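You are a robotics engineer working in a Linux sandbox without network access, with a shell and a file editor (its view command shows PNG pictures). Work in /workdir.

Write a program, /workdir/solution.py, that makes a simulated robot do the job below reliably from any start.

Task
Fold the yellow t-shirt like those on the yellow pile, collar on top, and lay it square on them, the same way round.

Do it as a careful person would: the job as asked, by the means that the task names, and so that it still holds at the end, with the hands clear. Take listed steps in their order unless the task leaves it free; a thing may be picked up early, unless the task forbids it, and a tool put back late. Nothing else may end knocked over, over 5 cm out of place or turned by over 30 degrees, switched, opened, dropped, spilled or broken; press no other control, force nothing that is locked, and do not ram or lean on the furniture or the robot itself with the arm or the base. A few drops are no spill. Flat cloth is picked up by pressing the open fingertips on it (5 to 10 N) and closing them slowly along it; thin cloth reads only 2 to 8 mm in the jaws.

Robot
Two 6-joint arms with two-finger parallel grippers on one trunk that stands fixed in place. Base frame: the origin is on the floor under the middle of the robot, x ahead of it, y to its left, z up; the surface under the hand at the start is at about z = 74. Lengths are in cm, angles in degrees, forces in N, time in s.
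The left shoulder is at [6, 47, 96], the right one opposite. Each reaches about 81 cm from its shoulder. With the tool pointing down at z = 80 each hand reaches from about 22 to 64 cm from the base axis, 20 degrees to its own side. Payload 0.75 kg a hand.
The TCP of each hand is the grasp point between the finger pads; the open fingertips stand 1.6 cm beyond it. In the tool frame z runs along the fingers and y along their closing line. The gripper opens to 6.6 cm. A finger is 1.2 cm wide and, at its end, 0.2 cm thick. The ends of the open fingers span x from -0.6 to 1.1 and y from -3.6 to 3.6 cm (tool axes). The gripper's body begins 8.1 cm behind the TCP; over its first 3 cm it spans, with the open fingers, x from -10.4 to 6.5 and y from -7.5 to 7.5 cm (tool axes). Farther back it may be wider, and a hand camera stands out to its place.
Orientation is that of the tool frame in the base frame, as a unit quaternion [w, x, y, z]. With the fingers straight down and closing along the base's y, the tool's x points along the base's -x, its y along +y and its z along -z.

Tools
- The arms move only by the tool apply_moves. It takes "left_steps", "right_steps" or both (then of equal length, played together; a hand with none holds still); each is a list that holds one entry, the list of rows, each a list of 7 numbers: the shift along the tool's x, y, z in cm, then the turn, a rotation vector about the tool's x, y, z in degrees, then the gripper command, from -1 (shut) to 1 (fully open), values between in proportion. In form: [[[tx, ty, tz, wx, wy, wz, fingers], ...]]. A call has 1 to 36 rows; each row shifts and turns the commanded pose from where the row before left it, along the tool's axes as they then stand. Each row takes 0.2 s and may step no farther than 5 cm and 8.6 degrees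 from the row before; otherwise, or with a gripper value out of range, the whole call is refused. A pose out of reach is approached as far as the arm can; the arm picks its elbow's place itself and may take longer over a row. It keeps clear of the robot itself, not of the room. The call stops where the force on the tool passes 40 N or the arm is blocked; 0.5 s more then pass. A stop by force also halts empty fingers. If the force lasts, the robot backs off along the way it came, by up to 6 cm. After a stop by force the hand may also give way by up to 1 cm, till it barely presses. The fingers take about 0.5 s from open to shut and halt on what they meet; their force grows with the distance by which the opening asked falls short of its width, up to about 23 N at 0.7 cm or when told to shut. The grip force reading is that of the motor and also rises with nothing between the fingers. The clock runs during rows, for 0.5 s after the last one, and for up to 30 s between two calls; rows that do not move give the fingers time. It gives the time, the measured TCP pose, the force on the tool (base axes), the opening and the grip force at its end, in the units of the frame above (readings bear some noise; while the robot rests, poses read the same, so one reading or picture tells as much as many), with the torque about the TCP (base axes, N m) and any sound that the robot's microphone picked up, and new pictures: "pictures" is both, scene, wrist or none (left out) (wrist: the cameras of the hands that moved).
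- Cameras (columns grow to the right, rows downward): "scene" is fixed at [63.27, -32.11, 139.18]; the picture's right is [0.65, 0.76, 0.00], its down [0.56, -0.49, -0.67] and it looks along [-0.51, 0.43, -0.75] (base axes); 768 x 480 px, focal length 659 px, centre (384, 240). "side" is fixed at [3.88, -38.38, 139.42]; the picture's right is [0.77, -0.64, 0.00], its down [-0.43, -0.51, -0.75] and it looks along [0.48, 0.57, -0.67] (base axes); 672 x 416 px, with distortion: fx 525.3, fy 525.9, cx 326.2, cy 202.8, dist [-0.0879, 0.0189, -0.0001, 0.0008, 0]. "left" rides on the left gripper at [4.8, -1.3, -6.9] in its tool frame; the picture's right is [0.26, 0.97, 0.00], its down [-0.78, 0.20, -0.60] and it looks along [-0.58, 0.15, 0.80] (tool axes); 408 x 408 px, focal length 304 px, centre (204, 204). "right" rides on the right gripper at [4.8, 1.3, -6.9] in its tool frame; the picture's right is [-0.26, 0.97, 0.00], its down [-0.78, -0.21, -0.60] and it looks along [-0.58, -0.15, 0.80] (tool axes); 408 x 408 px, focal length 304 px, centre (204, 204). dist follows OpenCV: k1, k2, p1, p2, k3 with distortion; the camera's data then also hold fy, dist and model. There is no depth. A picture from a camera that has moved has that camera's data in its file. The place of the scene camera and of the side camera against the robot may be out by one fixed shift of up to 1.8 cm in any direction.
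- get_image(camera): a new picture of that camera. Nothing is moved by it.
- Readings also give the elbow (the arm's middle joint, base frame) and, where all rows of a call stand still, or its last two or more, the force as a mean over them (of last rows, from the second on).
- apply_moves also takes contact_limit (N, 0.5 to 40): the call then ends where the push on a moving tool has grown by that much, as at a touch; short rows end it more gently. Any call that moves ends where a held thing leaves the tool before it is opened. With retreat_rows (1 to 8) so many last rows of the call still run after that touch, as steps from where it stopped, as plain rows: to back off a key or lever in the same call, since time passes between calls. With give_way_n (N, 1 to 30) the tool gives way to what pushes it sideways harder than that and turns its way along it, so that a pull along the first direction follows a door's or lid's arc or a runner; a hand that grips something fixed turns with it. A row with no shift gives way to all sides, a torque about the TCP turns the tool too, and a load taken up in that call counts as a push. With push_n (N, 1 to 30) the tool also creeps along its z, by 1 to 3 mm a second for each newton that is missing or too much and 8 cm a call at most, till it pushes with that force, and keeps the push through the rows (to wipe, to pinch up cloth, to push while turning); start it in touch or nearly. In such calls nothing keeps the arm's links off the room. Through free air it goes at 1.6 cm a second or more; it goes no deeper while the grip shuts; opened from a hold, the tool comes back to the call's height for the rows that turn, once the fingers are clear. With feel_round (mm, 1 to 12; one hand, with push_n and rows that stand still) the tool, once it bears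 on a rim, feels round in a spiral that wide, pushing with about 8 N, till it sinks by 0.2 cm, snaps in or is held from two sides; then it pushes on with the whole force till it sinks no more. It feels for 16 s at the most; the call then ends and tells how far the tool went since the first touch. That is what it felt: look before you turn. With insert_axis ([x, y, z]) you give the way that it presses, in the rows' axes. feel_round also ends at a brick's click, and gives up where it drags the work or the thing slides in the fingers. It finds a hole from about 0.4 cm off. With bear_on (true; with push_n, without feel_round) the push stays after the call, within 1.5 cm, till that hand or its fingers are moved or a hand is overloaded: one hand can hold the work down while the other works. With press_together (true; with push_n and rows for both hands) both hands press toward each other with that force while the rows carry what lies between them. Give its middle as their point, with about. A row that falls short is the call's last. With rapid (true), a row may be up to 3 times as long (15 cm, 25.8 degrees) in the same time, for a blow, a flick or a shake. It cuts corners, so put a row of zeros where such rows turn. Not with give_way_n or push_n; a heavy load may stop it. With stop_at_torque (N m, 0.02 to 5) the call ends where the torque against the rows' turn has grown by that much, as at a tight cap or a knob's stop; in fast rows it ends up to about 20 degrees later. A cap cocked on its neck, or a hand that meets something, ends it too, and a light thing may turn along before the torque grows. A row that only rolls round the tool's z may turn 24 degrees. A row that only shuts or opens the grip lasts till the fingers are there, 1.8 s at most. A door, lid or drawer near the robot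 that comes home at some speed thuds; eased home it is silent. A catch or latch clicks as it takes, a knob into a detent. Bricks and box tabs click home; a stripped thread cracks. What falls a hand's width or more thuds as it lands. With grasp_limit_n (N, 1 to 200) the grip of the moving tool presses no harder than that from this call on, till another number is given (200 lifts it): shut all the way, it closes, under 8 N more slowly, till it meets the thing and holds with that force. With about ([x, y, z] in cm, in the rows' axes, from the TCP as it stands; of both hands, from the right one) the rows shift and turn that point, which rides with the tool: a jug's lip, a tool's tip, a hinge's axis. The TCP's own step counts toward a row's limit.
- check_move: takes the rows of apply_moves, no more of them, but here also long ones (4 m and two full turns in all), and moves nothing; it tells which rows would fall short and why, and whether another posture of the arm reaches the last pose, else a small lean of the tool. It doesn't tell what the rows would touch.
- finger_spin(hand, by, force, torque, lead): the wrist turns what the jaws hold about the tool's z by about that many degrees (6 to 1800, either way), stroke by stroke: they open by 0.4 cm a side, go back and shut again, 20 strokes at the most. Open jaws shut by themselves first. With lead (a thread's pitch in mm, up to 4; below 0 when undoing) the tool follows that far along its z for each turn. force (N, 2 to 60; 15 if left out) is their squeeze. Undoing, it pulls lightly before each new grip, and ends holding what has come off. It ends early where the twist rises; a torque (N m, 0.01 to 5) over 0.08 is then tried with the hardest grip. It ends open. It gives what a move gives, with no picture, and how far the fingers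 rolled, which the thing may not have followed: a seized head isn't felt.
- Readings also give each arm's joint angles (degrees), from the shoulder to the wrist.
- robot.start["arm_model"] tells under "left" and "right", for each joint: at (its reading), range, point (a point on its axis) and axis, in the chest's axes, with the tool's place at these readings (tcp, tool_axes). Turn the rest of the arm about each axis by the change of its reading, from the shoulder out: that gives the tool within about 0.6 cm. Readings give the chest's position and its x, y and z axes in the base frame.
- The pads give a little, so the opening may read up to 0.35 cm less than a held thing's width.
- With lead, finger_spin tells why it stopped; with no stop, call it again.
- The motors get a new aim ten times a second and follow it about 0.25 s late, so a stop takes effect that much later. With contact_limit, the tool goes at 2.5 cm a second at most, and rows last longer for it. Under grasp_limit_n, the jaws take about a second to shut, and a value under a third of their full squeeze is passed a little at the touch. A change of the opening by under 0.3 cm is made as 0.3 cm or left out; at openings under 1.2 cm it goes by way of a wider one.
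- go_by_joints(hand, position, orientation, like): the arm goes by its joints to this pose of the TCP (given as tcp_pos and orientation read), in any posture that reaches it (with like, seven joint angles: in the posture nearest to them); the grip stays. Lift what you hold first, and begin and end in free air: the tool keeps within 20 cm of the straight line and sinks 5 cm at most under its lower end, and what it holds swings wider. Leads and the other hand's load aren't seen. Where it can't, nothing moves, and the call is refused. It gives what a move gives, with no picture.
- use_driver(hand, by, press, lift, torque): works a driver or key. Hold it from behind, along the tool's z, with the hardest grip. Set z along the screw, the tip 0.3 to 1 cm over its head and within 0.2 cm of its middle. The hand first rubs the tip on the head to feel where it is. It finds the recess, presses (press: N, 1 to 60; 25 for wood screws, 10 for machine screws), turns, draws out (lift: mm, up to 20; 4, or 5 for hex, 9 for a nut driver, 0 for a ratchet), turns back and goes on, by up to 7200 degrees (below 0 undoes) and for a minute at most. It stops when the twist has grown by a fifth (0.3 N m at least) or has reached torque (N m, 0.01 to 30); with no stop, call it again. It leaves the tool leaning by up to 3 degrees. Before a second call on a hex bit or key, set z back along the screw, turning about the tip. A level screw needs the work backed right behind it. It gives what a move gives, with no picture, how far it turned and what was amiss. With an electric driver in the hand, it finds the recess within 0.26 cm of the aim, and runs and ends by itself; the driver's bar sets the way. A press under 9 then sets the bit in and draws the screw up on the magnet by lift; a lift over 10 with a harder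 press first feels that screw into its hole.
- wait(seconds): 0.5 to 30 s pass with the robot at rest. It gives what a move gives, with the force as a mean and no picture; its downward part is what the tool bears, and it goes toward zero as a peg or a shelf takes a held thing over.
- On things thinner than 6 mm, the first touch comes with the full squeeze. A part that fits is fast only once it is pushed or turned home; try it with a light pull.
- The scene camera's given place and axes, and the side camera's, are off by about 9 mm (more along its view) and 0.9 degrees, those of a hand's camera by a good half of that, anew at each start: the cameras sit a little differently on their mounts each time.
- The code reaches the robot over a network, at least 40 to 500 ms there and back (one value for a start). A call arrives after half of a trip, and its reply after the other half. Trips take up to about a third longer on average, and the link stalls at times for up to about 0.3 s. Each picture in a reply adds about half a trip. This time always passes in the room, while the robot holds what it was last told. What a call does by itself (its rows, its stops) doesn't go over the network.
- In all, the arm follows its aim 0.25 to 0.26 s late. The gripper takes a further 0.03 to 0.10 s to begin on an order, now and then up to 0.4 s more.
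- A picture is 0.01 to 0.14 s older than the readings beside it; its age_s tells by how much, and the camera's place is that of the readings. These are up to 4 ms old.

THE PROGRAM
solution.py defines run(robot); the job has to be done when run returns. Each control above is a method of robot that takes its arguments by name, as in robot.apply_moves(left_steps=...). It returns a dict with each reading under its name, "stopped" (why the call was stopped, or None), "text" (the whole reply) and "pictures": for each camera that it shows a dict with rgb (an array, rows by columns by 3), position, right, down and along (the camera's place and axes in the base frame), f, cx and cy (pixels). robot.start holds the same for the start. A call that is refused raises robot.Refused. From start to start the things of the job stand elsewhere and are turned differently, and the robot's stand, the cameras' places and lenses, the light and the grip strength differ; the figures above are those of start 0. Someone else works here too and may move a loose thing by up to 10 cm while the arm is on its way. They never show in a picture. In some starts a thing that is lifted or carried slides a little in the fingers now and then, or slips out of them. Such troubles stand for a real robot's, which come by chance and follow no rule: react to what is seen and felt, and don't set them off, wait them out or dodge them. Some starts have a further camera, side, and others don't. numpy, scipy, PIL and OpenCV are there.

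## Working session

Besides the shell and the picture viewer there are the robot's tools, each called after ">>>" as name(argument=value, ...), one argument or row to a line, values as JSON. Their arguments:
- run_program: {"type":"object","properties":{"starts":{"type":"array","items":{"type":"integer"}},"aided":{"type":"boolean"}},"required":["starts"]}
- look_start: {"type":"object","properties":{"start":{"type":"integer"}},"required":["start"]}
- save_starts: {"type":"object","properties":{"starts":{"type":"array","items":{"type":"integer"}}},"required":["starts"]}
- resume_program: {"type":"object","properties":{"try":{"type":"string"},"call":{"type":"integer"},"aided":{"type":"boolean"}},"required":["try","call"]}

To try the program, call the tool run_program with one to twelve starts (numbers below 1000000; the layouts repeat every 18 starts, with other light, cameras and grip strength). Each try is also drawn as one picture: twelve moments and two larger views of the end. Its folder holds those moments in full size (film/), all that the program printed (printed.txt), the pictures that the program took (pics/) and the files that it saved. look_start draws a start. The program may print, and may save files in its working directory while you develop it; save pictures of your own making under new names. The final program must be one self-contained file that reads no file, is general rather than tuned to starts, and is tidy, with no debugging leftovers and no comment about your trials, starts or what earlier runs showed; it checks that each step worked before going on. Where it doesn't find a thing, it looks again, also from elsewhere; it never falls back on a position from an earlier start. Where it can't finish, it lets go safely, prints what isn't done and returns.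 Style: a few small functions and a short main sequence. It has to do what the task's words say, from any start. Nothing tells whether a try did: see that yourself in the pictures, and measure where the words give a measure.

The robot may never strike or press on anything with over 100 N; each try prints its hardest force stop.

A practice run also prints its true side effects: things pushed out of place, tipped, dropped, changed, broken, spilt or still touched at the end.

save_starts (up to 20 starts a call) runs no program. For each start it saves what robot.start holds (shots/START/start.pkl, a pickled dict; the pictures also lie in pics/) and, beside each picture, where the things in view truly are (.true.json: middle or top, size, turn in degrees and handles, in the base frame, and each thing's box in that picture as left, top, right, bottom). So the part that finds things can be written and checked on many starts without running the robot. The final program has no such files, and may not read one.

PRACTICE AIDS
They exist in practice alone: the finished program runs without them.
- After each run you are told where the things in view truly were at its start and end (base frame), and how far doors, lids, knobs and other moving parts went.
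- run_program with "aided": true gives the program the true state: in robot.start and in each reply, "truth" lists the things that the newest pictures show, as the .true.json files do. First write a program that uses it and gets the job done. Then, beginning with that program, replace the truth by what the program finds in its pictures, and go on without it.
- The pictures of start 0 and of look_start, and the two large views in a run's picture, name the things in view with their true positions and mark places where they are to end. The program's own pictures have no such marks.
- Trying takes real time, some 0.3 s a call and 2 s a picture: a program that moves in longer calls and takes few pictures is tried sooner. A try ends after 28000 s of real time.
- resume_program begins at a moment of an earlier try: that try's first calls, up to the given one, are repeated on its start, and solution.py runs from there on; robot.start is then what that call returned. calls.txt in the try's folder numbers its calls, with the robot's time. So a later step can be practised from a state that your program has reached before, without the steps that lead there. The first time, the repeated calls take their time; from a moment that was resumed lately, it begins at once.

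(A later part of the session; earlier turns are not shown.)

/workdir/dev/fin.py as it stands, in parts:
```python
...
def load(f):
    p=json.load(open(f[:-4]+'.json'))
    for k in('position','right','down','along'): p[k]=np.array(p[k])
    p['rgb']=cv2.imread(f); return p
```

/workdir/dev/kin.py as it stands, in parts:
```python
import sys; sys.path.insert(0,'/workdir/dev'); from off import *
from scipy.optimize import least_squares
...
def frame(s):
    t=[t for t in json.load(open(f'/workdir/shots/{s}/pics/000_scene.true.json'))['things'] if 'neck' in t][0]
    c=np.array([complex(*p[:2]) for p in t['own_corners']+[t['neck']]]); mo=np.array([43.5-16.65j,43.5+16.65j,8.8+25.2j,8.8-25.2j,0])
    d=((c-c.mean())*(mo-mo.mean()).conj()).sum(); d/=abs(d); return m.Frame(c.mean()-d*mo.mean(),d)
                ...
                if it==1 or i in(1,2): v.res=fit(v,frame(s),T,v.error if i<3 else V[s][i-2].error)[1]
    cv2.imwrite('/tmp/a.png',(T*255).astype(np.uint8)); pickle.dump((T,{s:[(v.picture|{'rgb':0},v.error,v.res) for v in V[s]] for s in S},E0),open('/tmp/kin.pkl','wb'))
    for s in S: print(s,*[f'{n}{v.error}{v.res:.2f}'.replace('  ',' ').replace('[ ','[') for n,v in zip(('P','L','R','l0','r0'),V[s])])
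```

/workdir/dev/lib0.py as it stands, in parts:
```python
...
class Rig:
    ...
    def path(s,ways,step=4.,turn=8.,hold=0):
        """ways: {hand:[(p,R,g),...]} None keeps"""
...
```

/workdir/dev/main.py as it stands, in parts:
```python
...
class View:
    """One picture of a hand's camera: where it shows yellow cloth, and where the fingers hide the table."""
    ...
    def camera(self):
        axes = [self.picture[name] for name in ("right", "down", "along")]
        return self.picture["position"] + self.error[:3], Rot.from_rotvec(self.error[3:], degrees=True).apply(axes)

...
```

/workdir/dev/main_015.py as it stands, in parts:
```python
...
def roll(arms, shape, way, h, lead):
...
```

View /tmp/a.png

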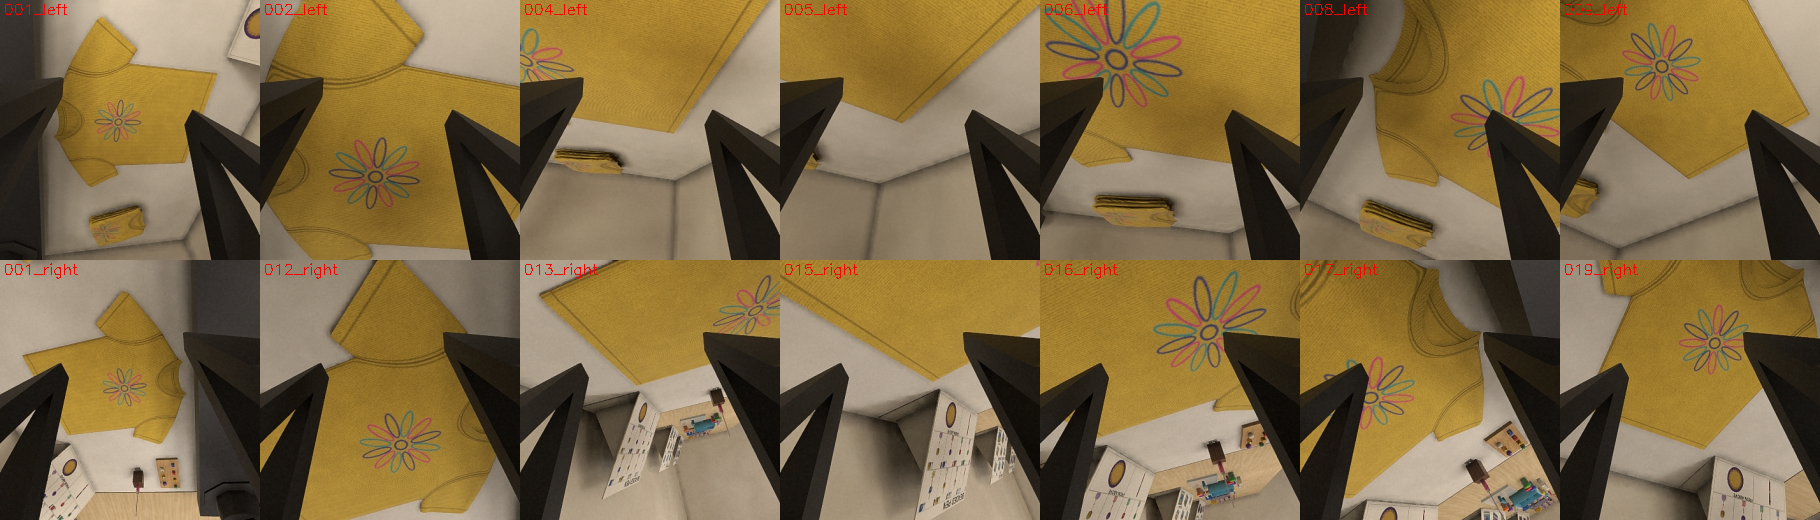

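```bash
cd /workdir && cat > /tmp/k2.py <<'E'
import sys; sys.path.insert(0,'/workdir/dev'); from kin import *
T,Pk,_=pickle.load(open('/tmp/kin.pkl','rb')); R={}
def chain(M,q):
    P=np.array(M['point'])+[0,0,96]; A=np.array(M['axis'],float); 
    for i in range(7):
        if i==2: continue
        r=Rot.from_rotvec(A[i]*(q[i]-M['at'][i]),degrees=True)
        for j in range(i+1,7): P[j]=P[i]+r.apply(P[j]-P[i]); A[j]=r.apply(A[j])
    k=[0,1,3,4,5,6]; return P[k],A[k]
for s in (2,7,9,12,16):
    J=json.load(open(f'/workdir/runs/020_start{s}/kin.json'))
    for h in m.HANDS:
        fs=sorted(glob.glob(f'/workdir/runs/020_start{s}/pics/*_{h}.png')); recs=[o for o in J['out'] if o['hand']==h]; x0=Pk[s][1 if h=='left' else 2][1]; out=[]
        for f,o in zip(fs,recs):
            if o['tag'] in('drag','start'): continue
            v=m.View(pic(f),np.zeros(6)); x,res=fit(v,frame(s),T,x0,prior=.05)
            P,A=chain(J['model'][h],o['q']); tip=np.array(o['pos'])+Rot.from_quat(np.roll(o['quat'],-1)).apply([0,0,1.6]); cam=v.picture['position']
            out.append(dict(tag=o['tag'],x=x,res=res,P=P,A=A,tip=tip,cam=cam,dtip=x[:3]+np.cross(np.radians(x[3:]),tip-cam)))
        R[s,h]=out
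pickle.dump(R,open('/tmp/k2.pkl','wb'))
for (s,h),out in R.items():
    print(s,h[0],*[f"{o['tag'][:4]}{o['dtip']}{o['x'][3:]}".replace('  ',' ').replace('[ ','[').replace('  ',' ')+('!' if o['res']>.06 else '') for o in out])
E
python3 /tmp/k2.py; cat > /tmp/k3.py <<'E'
import pickle,numpy as np
np.set_printoptions(precision=1,suppress=True,linewidth=200)
R=pickle.load(open('/tmp/k2.pkl','rb'))
for (s,h),out in R.items():
    out=[o for o in out if o['res']<.08]
    Jr=np.vstack([o['A'].T for o in out]); w=np.concatenate([o['x'][3:] for o in out])
    Jp=np.vstack([np.cross(np.radians(o['A']),o['tip']-o['P']).T for o in out]); p=np.concatenate([o['dtip'] for o in out])
    d=np.linalg.lstsq(np.vstack([Jr/.5,Jp/.4,np.eye(6)/5]),np.r_[w/.5,p/.4,np.zeros(6)],rcond=None)[0]
    e=np.linalg.lstsq(Jr[:,3:],w,rcond=None)[0]
    g=np.linalg.lstsq(np.vstack([Jr/.5,np.eye(6)/5]),np.r_[w/.5,np.zeros(6)],rcond=None)[0]
    c=w.reshape(-1,3)-w.reshape(-1,3).mean(0)
    print(s,h[0],len(out),'full',d,'rot %.2f pos %.2f'%(np.std(Jr@d-w),np.std(Jp@d-p)),'| rot only',g,'%.2f'%np.std(Jr@g-w),'| wrist',e,'%.2f'%np.std(Jr[:,3:]@e-w),'| const %.2f, pos rms %.2f'%(c.std(),np.sqrt((p**2).mean())))
E
python3 /tmp/k3.py
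```

```text
2 l look[0.8 0.2 -0.8][2. -0.9 -1.4] near[0.7 0.2 -0.8][1.7 0. -2.4]! farf[-0. -0.4 -0.8][1.1 -1.6 -1.6]! tuck[0.5 0. -0.5][2. -1.2 -2.3]! rele[0.5 0.2 -0.9][1.6 -1.2 -2.5]! mid[0.6 0.5 -0.9][2.2 -0.8 -1.8]!
2 r look[-0.2 0.6 0.4][2.1 3.5 2.7] near[0.1 0.5 0.4][3.2 3.4 -0.2] farf[0.4 0.1 1.7][3.8 -0.7 -0.2] tuck[0.5 0.1 1.4][3.1 1.5 0. ]! rele[0.7 0.1 1.2][2.8 2.4 -0.4] mid[0.3 0. 0.7][3.5 2.9 1.6]
7 l look[-0.3 -0.4 0.1][-0.4 -0. -1.7] near[-0.2 -0.2 0. ][-1.2 0.1 -1. ]! farf[-0.1 0.3 0.3][-0.8 -2.3 0.1]! tuck[0. 0. 0.6][-0.5 -1.2 -0.6]! rele[-0.1 -0.2 0.2][-1.1 -0.4 -0.7]! mid[-0.4 -0.2 0.1][-1.1 0.1 -1.2]!
7 r look[-1.2 -0.3 0.3][2.6 6.3 2.9] near[-0.8 -0.4 0.8][3.9 5.7 -1.6] farf[-0.2 -0.7 2. ][6.1 1. -0.8] tuck[-0.1 -0.9 1.7][4.1 4. -0.9]! rele[0. -0.4 1.6][3.5 5.1 -1.6]! mid[-0.6 -0.4 1. ][4.1 5.7 1.2]
9 l look[-1.3 -0.9 -0.6][-4.6 2.4 1.3] near[-1. -1. -0.3][-4.7 1.8 4.6]! farf[-0.2 -0.3 0.9][-4.6 -0.2 5.1]! tuck[-0.3 -0.6 0.9][-4.2 1.7 4.9]! rele[-0.4 -1.1 0.6][-4.1 2.6 5.2]! mid[-0.7 -0.9 0.1][-5.3 2.4 3.1]!
9 r look[-0.4 -0.2 -0.3][0.6 1.9 1.9] near[-0.2 -0.1 -0.1][1.4 2.1 0. ] farf[-0.2 0.2 0.7][2.1 -1. -0.2] tuck[-0. -0.2 0.6][1.2 0.7 0.1]! rele[0. -0. 0.3][1. 1.6 0.1]! mid[-0.3 -0.2 -0. ][1.2 2.1 1.2]!
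12 l look[1. 0.8 0.4][4.1 -0.3 1.4] near[1.2 0.5 0.3][4.6 0.5 -0.9] farf[-0.2 0.1 -0.5][3.2 1. -2.2]! tuck[0.6 0.6 -0.1][4.2 0.5 -1.8]! rele[0.8 0.9 -0.4][3.8 0.4 -2.4]! mid[0.7 1.2 0. ][4. 0. 0.]!
12 r look[0.2 -0.8 0.5][-3. -1.9 -0.6] near[0.6 -0.7 0.7][-3.5 -0.8 1.5] farf[-0.8 -0.4 -0.3][-3.2 -0.6 1.4] tuck[-0.2 -1. 0. ][-3.2 -1.3 1.6]! rele[-0. -1. -0.1][-2.8 -1.2 2.3] mid[-0.2 -0.7 0.2][-3. -1.4 0.5]
16 l look[0.1 -0.2 1. ][3.6 -1.6 -1.9] near[0.7 -0.4 0.8][3.6 -0.1 -4.6] farf[-1.4 -0.2 0.9][4.2 -1.9 -3.9]! tuck[-0.2 0. 0.2][3. -2. -4.9]! rele[0.3 0. 0.2][2. -1.9 -5.5] mid[0.2 0. 0.4][3. -2.2 -3.1]
16 r look[-0.2 0.4 -1.1][2.1 2.4 -0.4] near[-0.1 0.4 -1. ][2.4 2. -2.6]! farf[0.4 0.8 0. ][3.5 1.1 -2.1]! tuck[0.3 0.6 0.1][2. 2.2 -2.2]! rele[0.2 0.6 -0.5][1.9 2.4 -2.6]! mid[0.1 0.1 -0.8][2.8 2.3 -1.5]!
2 l 5 full [ 0.1  1.1 -0.2 -1.6 -0.2 -1.8] rot 0.38 pos 0.31 | rot only [-1.1  0.5  0.5 -1.7 -0.2 -2.9] 0.33 | wrist [-1.7  0.7 -1.8] 0.41 | const 0.46, pos rms 0.63
2 r 5 full [-1.8 -0.3 -0.9  4.3  0.6 -3.4] rot 0.21 pos 0.25 | rot only [-1.8 -0.2 -0.2  4.3 -0.1 -3.4] 0.17 | wrist [ 4.3 -0.7 -1.7] 0.33 | const 1.21, pos rms 0.65
7 l 5 full [-0.  -0.8  1.   0.6 -1.3 -1.3] rot 0.31 pos 0.17 | rot only [-1.4  0.1  0.1  0.6 -1.3 -2.6] 0.21 | wrist [ 0.6 -1.1 -1.2] 0.32 | const 0.65, pos rms 0.24
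7 r 5 full [-2.8 -1.5  0.5  6.9  1.6 -4. ] rot 0.15 pos 0.24 | rot only [-2.3 -0.4 -0.4  6.9  1.4 -3.5] 0.15 | wrist [ 6.9  0.4 -1.4] 0.41 | const 1.64, pos rms 0.89
9 l 5 full [-0.8 -1.4  1.8  4.9 -2.7  2. ] rot 0.37 pos 0.24 | rot only [-2.2 -0.5 -0.5  4.9 -1.3  0.7] 0.20 | wrist [ 4.9 -2.4  2.8] 0.42 | const 1.07, pos rms 0.78
9 r 5 full [-0.9 -0.5  0.6  2.3 -0.1 -2.1] rot 0.30 pos 0.16 | rot only [-1.8  0.1  0.1  2.3 -0.1 -3. ] 0.26 | wrist [ 2.3 -0.  -1.2] 0.39 | const 0.88, pos rms 0.27
12 l 5 full [-0.2  2.  -2.9 -2.8  4.1 -0.3] rot 0.32 pos 0.30 | rot only [-0.8  0.2  0.2 -2.8  3.  -0.9] 0.26 | wrist [-2.8  3.2 -0.2] 0.29 | const 0.90, pos rms 0.70
12 r 5 full [ 0.6 -0.2  0.  -3.1  1.6  0.2] rot 0.36 pos 0.18 | rot only [-0.6  0.5  0.5 -3.1  0.7 -1.1] 0.26 | wrist [-3.2  1.5 -0.4] 0.31 | const 0.65, pos rms 0.57
16 l 6 full [ 1.3  0.6 -1.9 -3.5  2.4 -2. ] rot 0.55 pos 0.41 | rot only [-0.5  0.4  0.4 -3.5  0.7 -3.8] 0.38 | wrist [-3.5  1.4 -3.3] 0.40 | const 0.89, pos rms 0.55
16 r 3 full [-0.8  0.6 -0.1  3.4 -0.8  0.4] rot 0.31 pos 0.30 | rot only [-0.8 -0.5 -0.5  3.4  0.6  0.4] 0.12 | wrist [ 3.4 -0.3  1.2] 0.26 | const 0.71, pos rms 0.61
```

```bash
cd /workdir && cat dev/main.py
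```

```text
"""Fold the yellow t-shirt and lay it on the yellow pile.

Points and directions on the table are complex numbers, x + iy. A hand's pose is an array:
fingertip x, y, z, then yaw, tilt (along the closing line), lean (across it) and grip command.
"""
import re

import cv2
import numpy as np
from scipy.ndimage import map_coordinates
from scipy.optimize import least_squares
from scipy.spatial.transform import Rotation as Rot
from scipy.stats import theilslopes

HANDS = ("left", "right")
SIDE = {"left": 1, "right": -1}
SHOULDER = {"left": 6 + 47j, "right": 6 - 47j}
X, Y, Z, YAW, TILT, LEAN, GRIP = range(7)
DOWN = Rot.from_euler("y", 180, degrees=True)
TIP, WRIST, REACH = 1.6, 21.6, 58.5  # fingertip beyond the TCP, wrist behind it, wrist from the shoulder
TABLE = 74.0
PILE_TOP, PILE_LENGTH, PILE_WIDTH = 78.2, 22.9, 18.9
LOOK = {"left": (28, 24, 115, -92, 11, -8, 1), "right": (28, -24, 115, 92, -11, -8, 1),
        "pile": (29, -44, 116, 92, -11, -14, 1)}
CELL = 0.25
GRID = np.arange(10, 92, CELL)[None, :] + 1j * np.arange(-78, 46, CELL)[:, None]


class Trouble(Exception):
    """A step did not work."""


def unit(degrees):
    return np.exp(1j * np.radians(degrees))


def angle(direction):
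    return np.angle(direction, deg=True)


# ---------------------------------------------------------------- moving

def pose(at, z, yaw, tilt=0, lean=0, grip=1):
    return np.array([at.real, at.imag, z, yaw, tilt, lean, grip], float)


def change(p, by=0j, **values):
    q = p + [by.real, by.imag, 0, 0, 0, 0, 0]
    for name, value in values.items():
        q[("x", "y", "z", "yaw", "tilt", "lean", "grip").index(name)] = value
    return q


def rotation(p):
    return Rot.from_euler("ZXY", [p[YAW], p[TILT], -p[LEAN]], degrees=True) * DOWN


def behind(p, distance):
    return p[:3] - rotation(p).apply([0, 0, distance])


def stretch(hand, p):
    """How far the arm has to reach for a pose; a low wrist, which strains the shoulder, counts as farther."""
    wrist = behind(p, WRIST) - [6, 47 * SIDE[hand], 96]
    return np.linalg.norm(wrist) + max(0, -wrist[2] - 1) * 0.5


def bearing(hand, p):
    return unit(angle((behind(p, WRIST) - [6, 47 * SIDE[hand], 96]) @ [1, 1j, 0]))


def within_reach(hand, p, axis):
    """The pose, slanted about one axis by no more than the arm needs to get there."""
    options = [p + extra * np.eye(7)[axis] for extra in sorted(range(-50, 51, 2), key=abs)
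               if abs(p[axis] + extra) <= 44]
    return min(options, key=lambda q: max(stretch(hand, q), REACH))


def eased(hand, p):
    """The pose, with the wrist drawn toward the shoulder if the arm is too short for it."""
    way = bearing(hand, p) / unit(p[YAW])
    slant = np.array([0, 0, 0, 0, way.imag, way.real, 0])
    while REACH + 0.8 < stretch(hand, p) > stretch(hand, p + slant):
        p = p + slant
    return p


def in_rows(starts, ways, step, grip_step):
    """The hands' ways in equally many rows, none of them too long."""
    path = {hand: [starts[hand]] for hand in ways}
    for goals in zip(*ways.values()):
        gaps = [goal - path[hand][-1] for hand, goal in zip(ways, goals)]
        count = max(max(np.linalg.norm(g[:3]) / step, np.linalg.norm(g[3:6]) / 6.5, abs(g[GRIP]) / grip_step, 1)
                    for g in gaps)
        for hand, goal in zip(ways, goals):
            path[hand] += list(np.linspace(path[hand][-1], goal, int(np.ceil(count - 1e-6)) + 1)[1:])
    return {hand: poses[1:] for hand, poses in path.items()}


def easy_yaw(hand, yaw):
    """Of the two yaws with this closing line, the one that is easier on the wrist."""
    easy = -55 * SIDE[hand]
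    return easy + (yaw - easy + 90) % 180 - 90


class Arms:
    """Moves the hands through poses and keeps track of where they are commanded to be."""

    def __init__(self, robot):
        self.robot, self.reply = robot, robot.start
        self.aim = {hand: np.zeros(7) for hand in HANDS}
        self.aim = {hand: change(self.reading(hand), grip=1) for hand in HANDS}
        self.askew = {hand: np.zeros(3) for hand in HANDS}

    def trued(self, hand, p):
        """The pose to ask for so that the hand, which sits askew on its arm, truly stands as wanted."""
        x, y, z = self.askew[hand]
        level = (x + 1j * y) * bearing(hand, p) / bearing(hand, np.array(LOOK[hand], float)) / unit(p[YAW])
        return p + [0, 0, 0, -z, -level.real, level.imag, 0]

    def reading(self, hand):
        turn = Rot.from_quat(np.roll(self.reply[hand + "_orientation"], -1))
        yaw, tilt, lean = (turn * DOWN.inv()).as_euler("ZXY", degrees=True)
        aim = self.aim[hand]
        tip = self.reply[hand + "_tcp_pos"] + turn.apply([0, 0, TIP])
        return np.array([*tip, aim[YAW] + (yaw - aim[YAW] + 180) % 360 - 180, tilt, -lean, aim[GRIP]])

    def width(self, hand):
        return self.reply[hand + "_grip_width"]

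    def go(self, ways, step=4.0, grip_step=0.7, hold=0, **options):
        """Take each hand through its list of poses, all in step, and hold for some rows."""
        path = in_rows(self.aim, ways, step, grip_step)
        if "push_n" not in options:
            path = in_rows(self.aim, {hand: [eased(hand, p) for p in path[hand]] for hand in ways}, step, grip_step)
        path = {hand: poses + poses[-1:] * hold for hand, poses in path.items()}
        pictures = options.pop("pictures", None)
        while count := len(next(iter(path.values()))):
            if pictures and count <= 36:
                options["pictures"] = pictures
            self.send({hand: poses[:36] for hand, poses in path.items()}, options)
            path = {hand: poses[36:] for hand, poses in path.items()}

    def send(self, path, options):
        steps = {}
        for hand, poses in path.items():
            steps[hand + "_steps"] = [[
                [*rotation(p).inv().apply(behind(q, TIP) - behind(p, TIP)).tolist(),
                 *(rotation(p).inv() * rotation(q)).as_rotvec(degrees=True).tolist(), float(np.clip(q[GRIP], -1, 1))]
                for p, q in zip([self.aim[hand]] + poses, poses)]]
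            self.aim[hand] = poses[-1]
        self.reply = self.robot.apply_moves(**steps, **options)
        short = re.search(r"\w+ hand out of reach.*", self.reply["text"])
        trouble = self.reply["stopped"] or (short and short[0])
        if trouble or "push_n" in options:
            self.aim.update({hand: self.reading(hand) for hand in path})
        if trouble:
            raise Trouble(trouble)

    def rise(self, hands=HANDS, z=88):
        self.go({hand: [change(self.aim[hand], z=max(z, self.aim[hand][Z]))] for hand in hands})

    def hover(self, spots):
        """Come down from above to just over the spots."""
        self.go({hand: [change(p, z=p[Z] + 12), change(p, z=p[Z] + 4)]
                 for hand, p in spots.items()})
        self.go({hand: [change(p, z=p[Z] + 0.6)] for hand, p in spots.items()}, step=1.2, hold=1)

    def shut_on(self, hands, press):
        self.go({hand: [self.aim[hand]] for hand in hands}, hold=PRESS_ROWS, push_n=press)
        for _ in range(4):
            try:
                return self.go({hand: [self.aim[hand]] * 2 + [change(self.aim[hand], grip=-1)] for hand in hands},
                               grip_step=0.2, hold=1, push_n=press)
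            except Trouble:
                for hand in hands:
                    self.aim[hand][GRIP] = self.width(hand) / 3.3 - 1.1

    def pinch(self, spots, least, press=7):
        """Press the open fingertips on the cloth and close them along it, till each hand holds enough layers."""
        spots = {hand: self.trued(hand, p) for hand, p in spots.items()}
        self.hover(spots)
        self.shut_on(spots, press)
        for tilt in (0, 3, -3):
            spots = {hand: p for hand, p in spots.items() if self.width(hand) < least}
            if not spots:
                return
            again = {hand: change(p, z=p[Z] + 1.5, tilt=p[TILT] + tilt, grip=min(1, p[GRIP] + 0.3)) for hand, p in spots.items()}
            self.go({hand: [change(self.aim[hand], z=self.aim[hand][Z] + 0.4), change(p, z=p[Z] - 0.5), p,
                            change(p, z=p[Z] - 0.9)] for hand, p in again.items()}, hold=1)
            self.shut_on(spots, press + 3)


PRESS, PRESS_ROWS = 7, 5

# ---------------------------------------------------------------- seeing


def grow(mask, cells):
    return cv2.dilate(mask.astype(np.uint8), cv2.getStructuringElement(cv2.MORPH_ELLIPSE, (2 * cells + 1,) * 2)) > 0


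def sample(image, at):
    return map_coordinates(image, [at.imag, at.real], float, order=1, mode="nearest")


def distance_field(mask):
    """Distance to the mask's edge in cells, below zero inside."""
    inside = mask.astype(np.uint8)
    field = cv2.distanceTransform(1 - inside, cv2.DIST_L2, 5) - cv2.distanceTransform(inside, cv2.DIST_L2, 5)
    return cv2.GaussianBlur(field - 0.5 * np.sign(field), (0, 0), 1)


def contours(mask, least):
    found = cv2.findContours(mask.astype(np.uint8), cv2.RETR_EXTERNAL, cv2.CHAIN_APPROX_NONE)[0]
    return [c for c in found if cv2.contourArea(c) > least]


def filled(shape, outlines):
    return cv2.drawContours(np.zeros(shape, np.uint8), outlines, -1, 1, -1) > 0


class View:
    """One picture of a hand's camera: where it shows yellow cloth, and where the fingers hide the table."""

    def __init__(self, picture, error):
        self.picture, self.error = picture, error
        self.centre = picture["cx"] + 1j * picture["cy"] - (0.5 + 0.5j)
        self.rgb = cv2.GaussianBlur(picture["rgb"].astype(np.float32), (0, 0), 0.8)
        r, g, b = self.rgb.transpose(2, 0, 1)
        tone = (np.minimum(r, g) - b) / (np.minimum(r, g) + 6) * (g > 0.55 * r) * (g < 1.15 * r)
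        level, light = (np.median(a[tone > 0.5]) if (tone > 0.5).any() else 1 for a in (tone, r))
        yellow = (tone > 0.6 * level) & (r > 0.2 * light)
        dark = (self.rgb.max(2) < 0.42 * light) & ~yellow
        labels = cv2.connectedComponents(cv2.morphologyEx(dark.astype(np.uint8), cv2.MORPH_OPEN, np.ones((5, 5))))[1]
        self.hidden = grow(np.isin(labels, np.r_[labels[:, 0], labels[:, -1], labels[-1]]) & (labels > 0), 4)
        self.hidden |= np.pad(np.zeros(np.subtract(r.shape, 6), bool), 3, constant_values=True)
        self.blobs = contours(~grow(~grow(yellow, 2), 2), 500)
        self.yellow = filled(r.shape, self.blobs)

    def camera(self):
        axes = [self.picture[name] for name in ("right", "down", "along")]
        return self.picture["position"] + self.error[:3], Rot.from_rotvec(self.error[3:], degrees=True).apply(axes)

    def pixel(self, at, z):
        place, axes = self.camera()
        q = (np.stack([at.real, at.imag, np.full(at.shape, z)], -1) - place) @ axes.T
        return self.centre + self.picture["f"] * (q[..., 0] + 1j * q[..., 1]) / np.maximum(q[..., 2], 1)

    def point(self, pixel, z):
        place, axes = self.camera()
        q = (pixel - self.centre) / self.picture["f"]
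        ray = np.c_[q.real, q.imag, np.ones(len(q))] @ axes
        return (place + ray * ((z - place[2]) / np.minimum(ray[:, 2:], -0.05)))[:, :2] @ [1, 1j]


def calibrate(views, z=TABLE + 0.3):
    """Correct the cameras until they agree on the outline of the flat shirt. Gives what is left, in pixels."""
    if not all(view.blobs for view in views):
        return np.inf
    blobs = [max(view.blobs, key=cv2.contourArea) for view in views]
    fields = [distance_field(filled(view.yellow.shape, [blob])) for view, blob in zip(views, blobs)]
    edges = []
    for view, blob, field in zip(views, blobs, fields):
        edge = blob[::2, 0] @ [1, 1j]
        edge = edge[sample(view.hidden, edge) == 0]
        normal = sample(np.gradient(field, axis=1), edge) + 1j * sample(np.gradient(field, axis=0), edge)
        edges.append(edge - normal * sample(field, edge))
    pairs = [(a, b) for a in range(len(views)) for b in range(len(views)) if a != b]

    def across(errors, images):
        for view, error in zip(views, errors.reshape(-1, 6)):
            view.error = error
        return np.concatenate([sample(images[b], views[b].pixel(views[a].point(edges[a], z), z)) for a, b in pairs])

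    def misfit(errors, seen, soft):
        gaps = across(errors, fields)[seen] / soft
        return np.r_[0.5 * gaps / np.hypot(1, gaps / 3), errors / np.tile([0.5, 0.5, 0.5, 3, 3, 3], len(views))]

    errors = np.zeros(6 * len(views))
    for soft in (20, 10, 10, 5, 2, 1, 1):
        seen = across(errors, [view.hidden for view in views]) == 0
        errors = least_squares(misfit, errors, args=(seen, soft), max_nfev=20).x
    return np.percentile(abs(across(errors, fields)[seen]), 80)


class Shape:
    """A patch of yellow cloth as seen from above: its cells, and the points of its edge that are in plain sight."""

    def __init__(self, outline, seen):
        self.mask = filled(GRID.shape, [outline])
        self.cells = GRID[self.mask]
        columns, rows = outline[:, 0].T
        self.edge = GRID[rows, columns][~grow(~seen, 2)[rows, columns]]
        self.area, self.middle = len(self.cells) * CELL ** 2, self.cells.mean()
        self.field = distance_field(self.mask) * CELL

    def outside(self, at):
        return sample(self.field, (at - GRID[0, 0]) / CELL) + CELL / 2


def shapes(views, heights):
    """The patches that are yellow in every view that shows them, at each of these heights."""
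    yellow, seen = np.ones(GRID.shape, bool), np.zeros(GRID.shape, bool)
    for view in views:
        for z in heights:
            pixel = view.pixel(GRID, z)
            shown = sample(view.hidden, pixel) == 0
            yellow &= ~shown | (sample(view.yellow, pixel) > 0.5)
            seen |= shown
    solid = grow(~grow(~(yellow & seen), 2), 2)
    return [Shape(outline, seen) for outline in contours(solid, 120 / CELL ** 2)]


class Frame:
    """A place and a direction on the table."""

    def __init__(self, origin, direction):
        self.origin, self.direction = origin, direction

    def world(self, local):
        return self.origin + self.direction * local

    def local(self, world):
        return (world - self.origin) / self.direction

    def fitted(self, points, outside, keep=lambda local: slice(None)):
        """The frame nearby in which the kept points lie on the edge of a model."""
        frame = self
        for soft in (3, 1, 0.4):
            local = frame.local(points)[keep(frame.local(points))]
            pivot = local.mean()

            def moved(x):
                return Frame(frame.world(pivot + x[0] + 1j * x[1] - pivot * unit(x[2])), frame.direction * unit(x[2]))

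            frame = moved(least_squares(lambda x: outside(moved(x).local(frame.world(local))), np.zeros(3),
                                        loss="cauchy", f_scale=soft, max_nfev=30).x)
        local = frame.local(points)
        frame.misfit = np.percentile(abs(outside(local[keep(local)])), 80)
        return frame


class Pattern:
    """The flat shirt in its own frame: from the middle of the neck, real toward the hem."""
< truncated lines 347-426 >
...--------- the steps

def slide(arms, ways, z):
    """Press the fingertips on the cloth and slide it along the hands' ways."""
    ways = {hand: [arms.trued(hand, change(p, z=z)) for p in way] for hand, way in ways.items()}
    arms.hover({hand: change(way[0], z=TABLE + 0.5) for hand, way in ways.items()})
    arms.go({hand: way[:1] for hand, way in ways.items()}, step=0.8, hold=1)
    arms.go({hand: way[1:] for hand, way in ways.items()}, step=2.5, hold=1)
    arms.rise(z=TABLE + 6)


def turn_cloth(arms, shirt, goal, spots, pull, z):
    """Slide the cloth by two of its own points from one frame to another."""
    middle, turn = np.mean(spots), angle(goal.direction / shirt.direction)
    shift = goal.world(middle) - shirt.world(middle)
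    frames = [Frame(shirt.world(middle) + shift * t, shirt.direction * unit(turn * t)) for t in np.linspace(0, 1, 13)]
    spread = 1 + np.minimum(1, np.linspace(0, 3, 13)) * pull / abs(spots[0] - middle)
    tracks = [np.array([f.world((spot - middle) * k) for f, k in zip(frames, spread)]) for spot in spots]
    ways = {}
    for hand, track in zip(HANDS, sorted(tracks, key=lambda track: -track.imag.mean())):
        outward = track - SHOULDER[hand]
        far = abs(outward).argmax()
        twist = turn * (np.arange(13) - far) / 12
        yaw = easy_yaw(hand, angle(outward[far]) + twist[6]) - twist[6]
        for share in (1, 0.8, 0.6, 0.4, 0.2):
            ways[hand] = [within_reach(hand, pose(at, TABLE + 0.5, yaw + share * a, grip=2 * share - 1), LEAN)
                          for at, a in zip(track, twist)]
            if max(stretch(hand, p) for p in ways[hand]) < REACH + 0.8:
                break
    slide(arms, ways, z)


PULL, PULL2, SLIDE_Z, STRIP_Z, SHOVE_Z = 0.35, 0.35, TABLE - 0.3, TABLE - 0.05, TABLE - 0.2
SPOTS, STRIP_SPOTS, HALF, TURNED_X, OVERTURN, NECK_X, SHOVE_U = (5.5 + 8j, 37 - 8.5j), (9 + 1j, 36 - 1j), {-1: 7.9, 1: 9.9}, 67.5, 3, 78, 17.5
OPENING, LEANS = 0, {-1: -10, 1: 28}
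FOLD = [(2, 5, 10), (14, 18.5, 32), (14, 18.5, 32), (11, 16, 32), (4, 8, 30), (0.5, 4, 24), (-1.5, 1.3, 14)]


def fold_side(arms, pattern, shirt, side):
    """Lift the shirt along a fold line till its side hangs free, and lay it down with the side beneath."""
    outward, along = 1j * side * shirt.direction, shirt.direction
    spots = {}
    for hand, u in (("left", pattern.shoulder + 3.5), ("right", pattern.length - 2)):
        spots[hand] = pose(shirt.world(u + 1j * side * HALF[side]), TABLE + 0.3, angle(along * SIDE[hand]),
                           lean=LEANS[side], grip=OPENING)
    arms.pinch(spots, 0.24)

    def crest(inward, height, tilt, grip=-1):
        return {hand: change(p, -inward * outward - 0.5 * SIDE[hand] * along, z=TABLE + height,
                             tilt=-side * SIDE[hand] * tilt, grip=grip) for hand, p in spots.items()}

    def follow(points, **options):
        arms.go({hand: [crest(*point)[hand] for point in points] for hand in HANDS}, **options)

    follow(FOLD, step=2.2, hold=1)
    inward, height, tilt = FOLD[-1]
    follow([(inward, height + 0.1, tilt, -0.3), (inward - 1.5, height + 3, tilt - 5, -0.3), (inward, 12, 0, 0)], step=2.5)
    return Frame(shirt.origin - inward * outward, shirt.direction)


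class Push:
    """A push of the pile by one of its sides, along the arc from one frame to another. The frames may be arrays."""

    def __init__(self, hand, start, end):
        self.hand, self.start, self.end = hand, start, end
        self.turn = angle(end.direction / start.direction)
        chord = (end.origin - start.origin) / start.direction / unit(self.turn / 2) + 1e-6
        self.side = unit(90 * np.round(angle(chord) / 90))
        self.chord = chord / self.side
        self.depth = np.where(abs(self.side.imag) > 0.5, PILE_WIDTH, PILE_LENGTH) / 2
        self.room = (PILE_WIDTH + PILE_LENGTH) / 2 - self.depth - 5.5
        self.offset = -(self.depth * self.chord.imag + 120 * np.radians(self.turn)) / np.maximum(self.chord.real, 4)

    def at(self, t):
        """The pile's frame, the fingertips' place and their heading after a share of the push."""
        arc = self.chord * t * np.sinc(self.turn * t / 360) / np.sinc(self.turn / 360) * unit(self.turn * t / 2)
        pile = Frame(self.start.world(arc * self.side), self.start.direction * unit(self.turn * t))
        tips = pile.world(self.side * (1j * np.clip(self.offset, -self.room, self.room) - self.depth - 0.5))
        return pile, tips, pile.direction * self.side

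    def cost(self, clearance):
        """How awkward and how unsure the push is."""
        cost = (2 + (self.chord.real / 27) ** 4 + (self.chord.imag / 2) ** 2 + (self.offset / self.room) ** 4
                + (self.turn / 40) ** 4)
        for t in (0, 0.5, 1):
            pile, tips, heading = self.at(t)
            outward = tips - 2 * heading * (t == 0) - SHOULDER[self.hand]
            radial = (outward / heading).real / abs(outward)
            faults = [2 * (18.5 + 2 * heading.real - outward.real), (abs(outward) - 57 - 3 * radial) / 2,
                      radial * (radial > 0) * (33 - abs(outward)) / 4]
            faults += [30.5 - pile.origin.real, clearance(pile)] * (t > 0)
            cost = cost + sum(np.maximum(0, fault) ** 2 for fault in faults)
        return cost

    def way(self, lean):
        """The hand's poses. An arm that stretches out sags, so it is asked to rise as it does."""
        t = np.r_[0, np.linspace(0, 1, int(abs(self.chord) / 1.5) + 2)]
        _, tips, heading = self.at(t)
        tips[0] -= 2 * heading[0]
        outward = tips - SHOULDER[self.hand]
        radial = max(0, np.mean((outward / heading).real / abs(outward)))
        yaw, lean = angle(heading[0]) + self.turn * t, lean + 4 * radial
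        yaw -= 360 * np.round((yaw - angle(outward)).mean() / 360)
        if abs(yaw - angle(outward)).max() > 160:
            yaw, lean = yaw - 180 * np.sign((yaw - angle(outward)).mean()), -lean
        rise = SAG * radial ** 2 * np.minimum(1, abs(tips - tips[0]) / 4)
        return [within_reach(self.hand, pose(at, TABLE + 0.6 + z, a, lean=lean), LEAN) for at, z, a in zip(tips, rise, yaw)]


def plan_push(pile, goal, clearance):
    """The first of the one, two or three pushes that bring the pile to the goal most surely."""
    sides, lengths, bends = (a.ravel() for a in np.meshgrid(unit(90 * np.arange(4)), np.arange(3, 32, 2.5),
                                                            np.linspace(-2.4, 2.4, 9)))
    turns = np.clip(lengths * bends, -45, 45)
    shifts = sides * lengths * unit(turns / 2)
    after = Frame(pile.world(shifts)[:, None], (pile.direction * unit(turns))[:, None])
    before = Frame(goal.world(shifts), goal.direction * unit(turns))

    def cost(start, end):
        return Push("right", start, end).cost(clearance)

    first, last = cost(pile, after), cost(before, goal)
    by_after = first[:, 0] + np.minimum(cost(after, goal)[:, 0], (cost(after, before) + last).min(1))
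    totals = np.r_[cost(pile, goal), by_after, cost(pile, before) + last]
    ends = Frame(np.r_[goal.origin, after.origin[:, 0], before.origin],
                 np.r_[goal.direction, after.direction[:, 0], before.direction])
    best = totals.argmin()
    return Push("right", pile, Frame(ends.origin[best], ends.direction[best]))


def push_pile(arms, push, lean):
    """Come down beside the pile and push it with the fingertips riding lightly on the table."""
    hand = push.hand
    way = [arms.trued(hand, p) for p in push.way(lean)]
    try:
        arms.hover({hand: way[0]})
        arms.go({hand: [arms.aim[hand]]}, hold=3, push_n=RIDE)
        sunk = arms.aim[hand][Z] - way[0][Z]
        arms.go({hand: [change(p, z=p[Z] + sunk) for p in way[1:]]}, step=PUSH_STEP, hold=1, push_n=RIDE)
    except Trouble as trouble:
        print("A push was cut short:", trouble)
    arms.go({hand: [change(arms.aim[hand], -2 * push.at(1)[2], z=max(TABLE + 2, arms.aim[hand][Z]))]})


def move_pile(arms, look, pile, goal, near, lean, clearance):
    """Slide the pile, push by push, till it stands at the goal."""
    for count in range(8):
        if abs(pile.origin - goal.origin) + abs(angle(pile.direction / goal.direction)) / 4 < near + 0.2 * count:
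            return pile
        push = plan_push(pile, goal, clearance)
        push_pile(arms, push, lean)
        pile = look(push.end)
    raise Trouble("the pile does not get to its place")


DOCK_X, RIDE, LEAN_OUT, BACK_LEAN, PUSH_STEP, SAG = 31.7, 2, 4, 6, 1.5, 0.6
TUCK_OPENING, INSET, TENSION, HALF_LEANS, HALF_PRESS, LEAST = 0.3, 1.8, 0.3, (22, 23), 7, 0.15
TUCK, TUCK_END, DRAG_H, DRAG_OPENING, SPLAY, MIDDLE, END = 9, -1, 11, 0, 20, 20, -9.2
SNAP = {}


class Strip:
    """The shirt with its sides folded under: a frame on its middle line at the neck, real toward the hem."""

    def __init__(self, cells, toward, part=(4, 40)):
        self.frame = enclosing(cells, toward)
        for _ in range(2):
            local = self.frame.local(cells)
            along = local.real[abs(local.imag) < 1.5]
            self.length = np.ptp(along)
            stations = along.min() + np.arange(part[0], min(part[1], self.length - 2))
            sides = np.array([np.percentile(local.imag[abs(local.real - u) < 0.5], (0, 100)) for u in stations])
            slope, offset = theilslopes(sides.mean(1), stations - along.min(), method="joint")[:2]
            self.frame = Frame(self.frame.world(along.min() + 1j * offset), self.frame.direction * unit(angle(1 + 1j * slope)))
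            self.width = np.median(np.ptp(sides, axis=1))

    def across(self, u):
        """The frame at this distance from the neck, real toward the neck."""
        return Frame(self.frame.world(u), -self.frame.direction)


class Crest:
    """Both hands on the cloth near its two edges, on a line across it."""

    def __init__(self, arms, width, splay=0):
        self.arms, self.half, self.splay = arms, width / 2 - INSET, splay

    def poses(self, frame, forward, z, tilt=0, grip=-1):
        leans = dict(zip(HANDS, HALF_LEANS))
        return {hand: within_reach(hand, pose(frame.world(forward + 1j * SIDE[hand] * self.half), z,
                                              angle(frame.direction) - (90 - self.splay) * SIDE[hand], -SIDE[hand] * tilt,
                                              leans[hand], grip), LEAN) for hand in HANDS}

    def take(self, frame, opening):
        self.arms.pinch(self.poses(frame, 0, TABLE + 1, 0, opening), LEAST, HALF_PRESS)
        self.half += TENSION

    def follow(self, frame, floor, points, **options):
        ways = [self.poses(frame, forward, floor + z, *rest) for forward, z, *rest in points]
        self.arms.go({hand: [way[hand] for way in ways] for hand in HANDS}, **options)

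    def release(self, frame, floor, forward, z, tilt, away):
        self.follow(frame, floor, [(forward, z + 0.1, tilt, -0.2), (forward + away, z + 3, tilt, -0.2),
                                   (forward + away, 12, tilt, -0.2)], step=2.5)


def shove(arms, strip):
    """Slide the strip lengthwise away from the robot, to make room for the pile."""
    crest, start = Crest(arms, strip.width - 1.5, SPLAY), strip.across(SHOVE_U)
    shift = NECK_X - SHOVE_U - start.origin
    shift = shift.real + 1j * np.clip(shift.imag, -2, 2)
    turn = np.clip(-angle(start.direction), -6, 6)
    ways = [crest.poses(Frame(start.origin + shift * t, start.direction * unit(turn * t)), 0, SLIDE_Z, 0, 1)
            for t in np.linspace(0, 1, 7)]
    slide(arms, {hand: [way[hand] for way in ways] for hand in HANDS}, SHOVE_Z)


def tuck(arms, strip):
    line, crest = strip.across(strip.length - TUCK), Crest(arms, strip.width)
    crest.take(line, TUCK_OPENING)
    t, e = TUCK, TUCK_END
    crest.follow(line, TABLE, [(1, 4, -10), (t + 1 + e, t + 2.5, -32)], step=2, hold=1)
    crest.follow(line, TABLE, [(t + e, t, -32), (5 + e, 0.6 * t, -25), (1.5 + e, 3.2, -15), (e, 1.8, -5)], step=2, hold=1)
    crest.release(line, TABLE, e, 1.8, -5, -0.7)


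def drag_onto(arms, strip, way, pile):
    line, crest = strip.across(MIDDLE), Crest(arms, strip.width, SPLAY)
    crest.take(line, DRAG_OPENING)
    crest.follow(line, TABLE, [(way * (unit(a).real - 1), 1.5 + way * unit(a).imag, -15) for a in (12, 35, 60)], step=1.6, **SNAP)
    end = END + max(0, 22 - min(p[X] for p in crest.poses(pile, END, PILE_TOP).values()))
    crest.follow(pile, PILE_TOP, [(12, max(DRAG_H, way - 3), -15), (5, DRAG_H, -10), (end + 0.7 * (DRAG_H - 2.4), DRAG_H, 0)], step=1.6, **SNAP)
    crest.follow(pile, PILE_TOP, [(end, 2.4, 12)], step=1.4, hold=1, **SNAP)
    crest.release(pile, PILE_TOP, end, 2.4, 12, 0)


def run(robot):
    arms = Arms(robot)
    eyes = Eyes(arms)
    pattern = eyes.first_look()
    shirt, length = pattern.frame, pattern.length
    centre = shirt.world(length / 2)
    centre = 45.3 + 1j * (centre.imag + np.clip(1 - centre.imag, -4.5, 4.5))
    goal = Frame(centre + 1j * length / 2, -1j)
    turn_cloth(arms, shirt, goal, SPOTS, PULL, SLIDE_Z)
    shirt = goal.fitted(eyes.cloth(centre).edge, pattern.outside)
    shirt = fold_side(arms, pattern, shirt, -1)
    shirt = shirt.fitted(eyes.cloth(centre).edge, pattern.outside, lambda local: local.imag > -5)
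    shirt = fold_side(arms, pattern, shirt, 1)
    strip = Strip(eyes.cloth(centre).cells, shirt.direction)
    turn_cloth(arms, strip.frame, Frame(TURNED_X + 0j, unit(180 - OVERTURN)), STRIP_SPOTS, PULL2, STRIP_Z)
    shove(arms, Strip(eyes.cloth(centre, (-1, 1)).cells, -1))
    tuck(arms, Strip(eyes.cloth(55, (-1, 1)).cells, -1, (15, 42)))
    shape = eyes.cloth(55, (-1, 1))
    strip = Strip(shape.cells, -1, (4, 26))
    way = strip.length - MIDDLE
    home = eyes.pile(44 - 44j)
    dock = Frame(DOCK_X + 1j * strip.frame.world(strip.length + 10).imag, (-strip.frame.direction) ** 0.5)
    corners = np.array([1 + 1j, 1 - 1j, -1 + 1j, -1 - 1j])
    corners = (corners.real * PILE_LENGTH + 1j * corners.imag * PILE_WIDTH) / 2

    def clear(pile):
        return np.maximum(1 - np.min([shape.outside(np.atleast_1d(pile.world(c))) for c in corners[::2]], 0), walled(pile))

    def walled(pile):
        return (home.origin.imag - 2 - pile.origin.imag) / 2

    pile = move_pile(arms, lambda at: eyes.docked_pile(at) if at.origin.imag > -12 else eyes.pile(at.origin), home, dock, 3.5, LEAN_OUT, clear)
    cells = np.concatenate([shape.cells for shape in shapes(eyes.latest, [TABLE + 0.6])])
    cells = cells[(pile.local(cells).real > 15) & (abs(cells - strip.frame.world(15)) < 25)]
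    drag_onto(arms, Strip(cells, -1, (4, 26)), way, pile)
    eyes.pile(pile.origin, PILE_TOP + 1)
    turn = np.clip(angle(1j * pile.local(home.origin)) - 5, 0, 18)
    push = Push("left", pile, Frame(pile.world(-12j * unit(turn / 2)), pile.direction * unit(turn)))
    push_pile(arms, push, BACK_LEAN)
    move_pile(arms, lambda at: eyes.pile(at.origin, PILE_TOP + 1), eyes.pile(push.end.origin, PILE_TOP + 1), home, 2.8, BACK_LEAN, walled)
```

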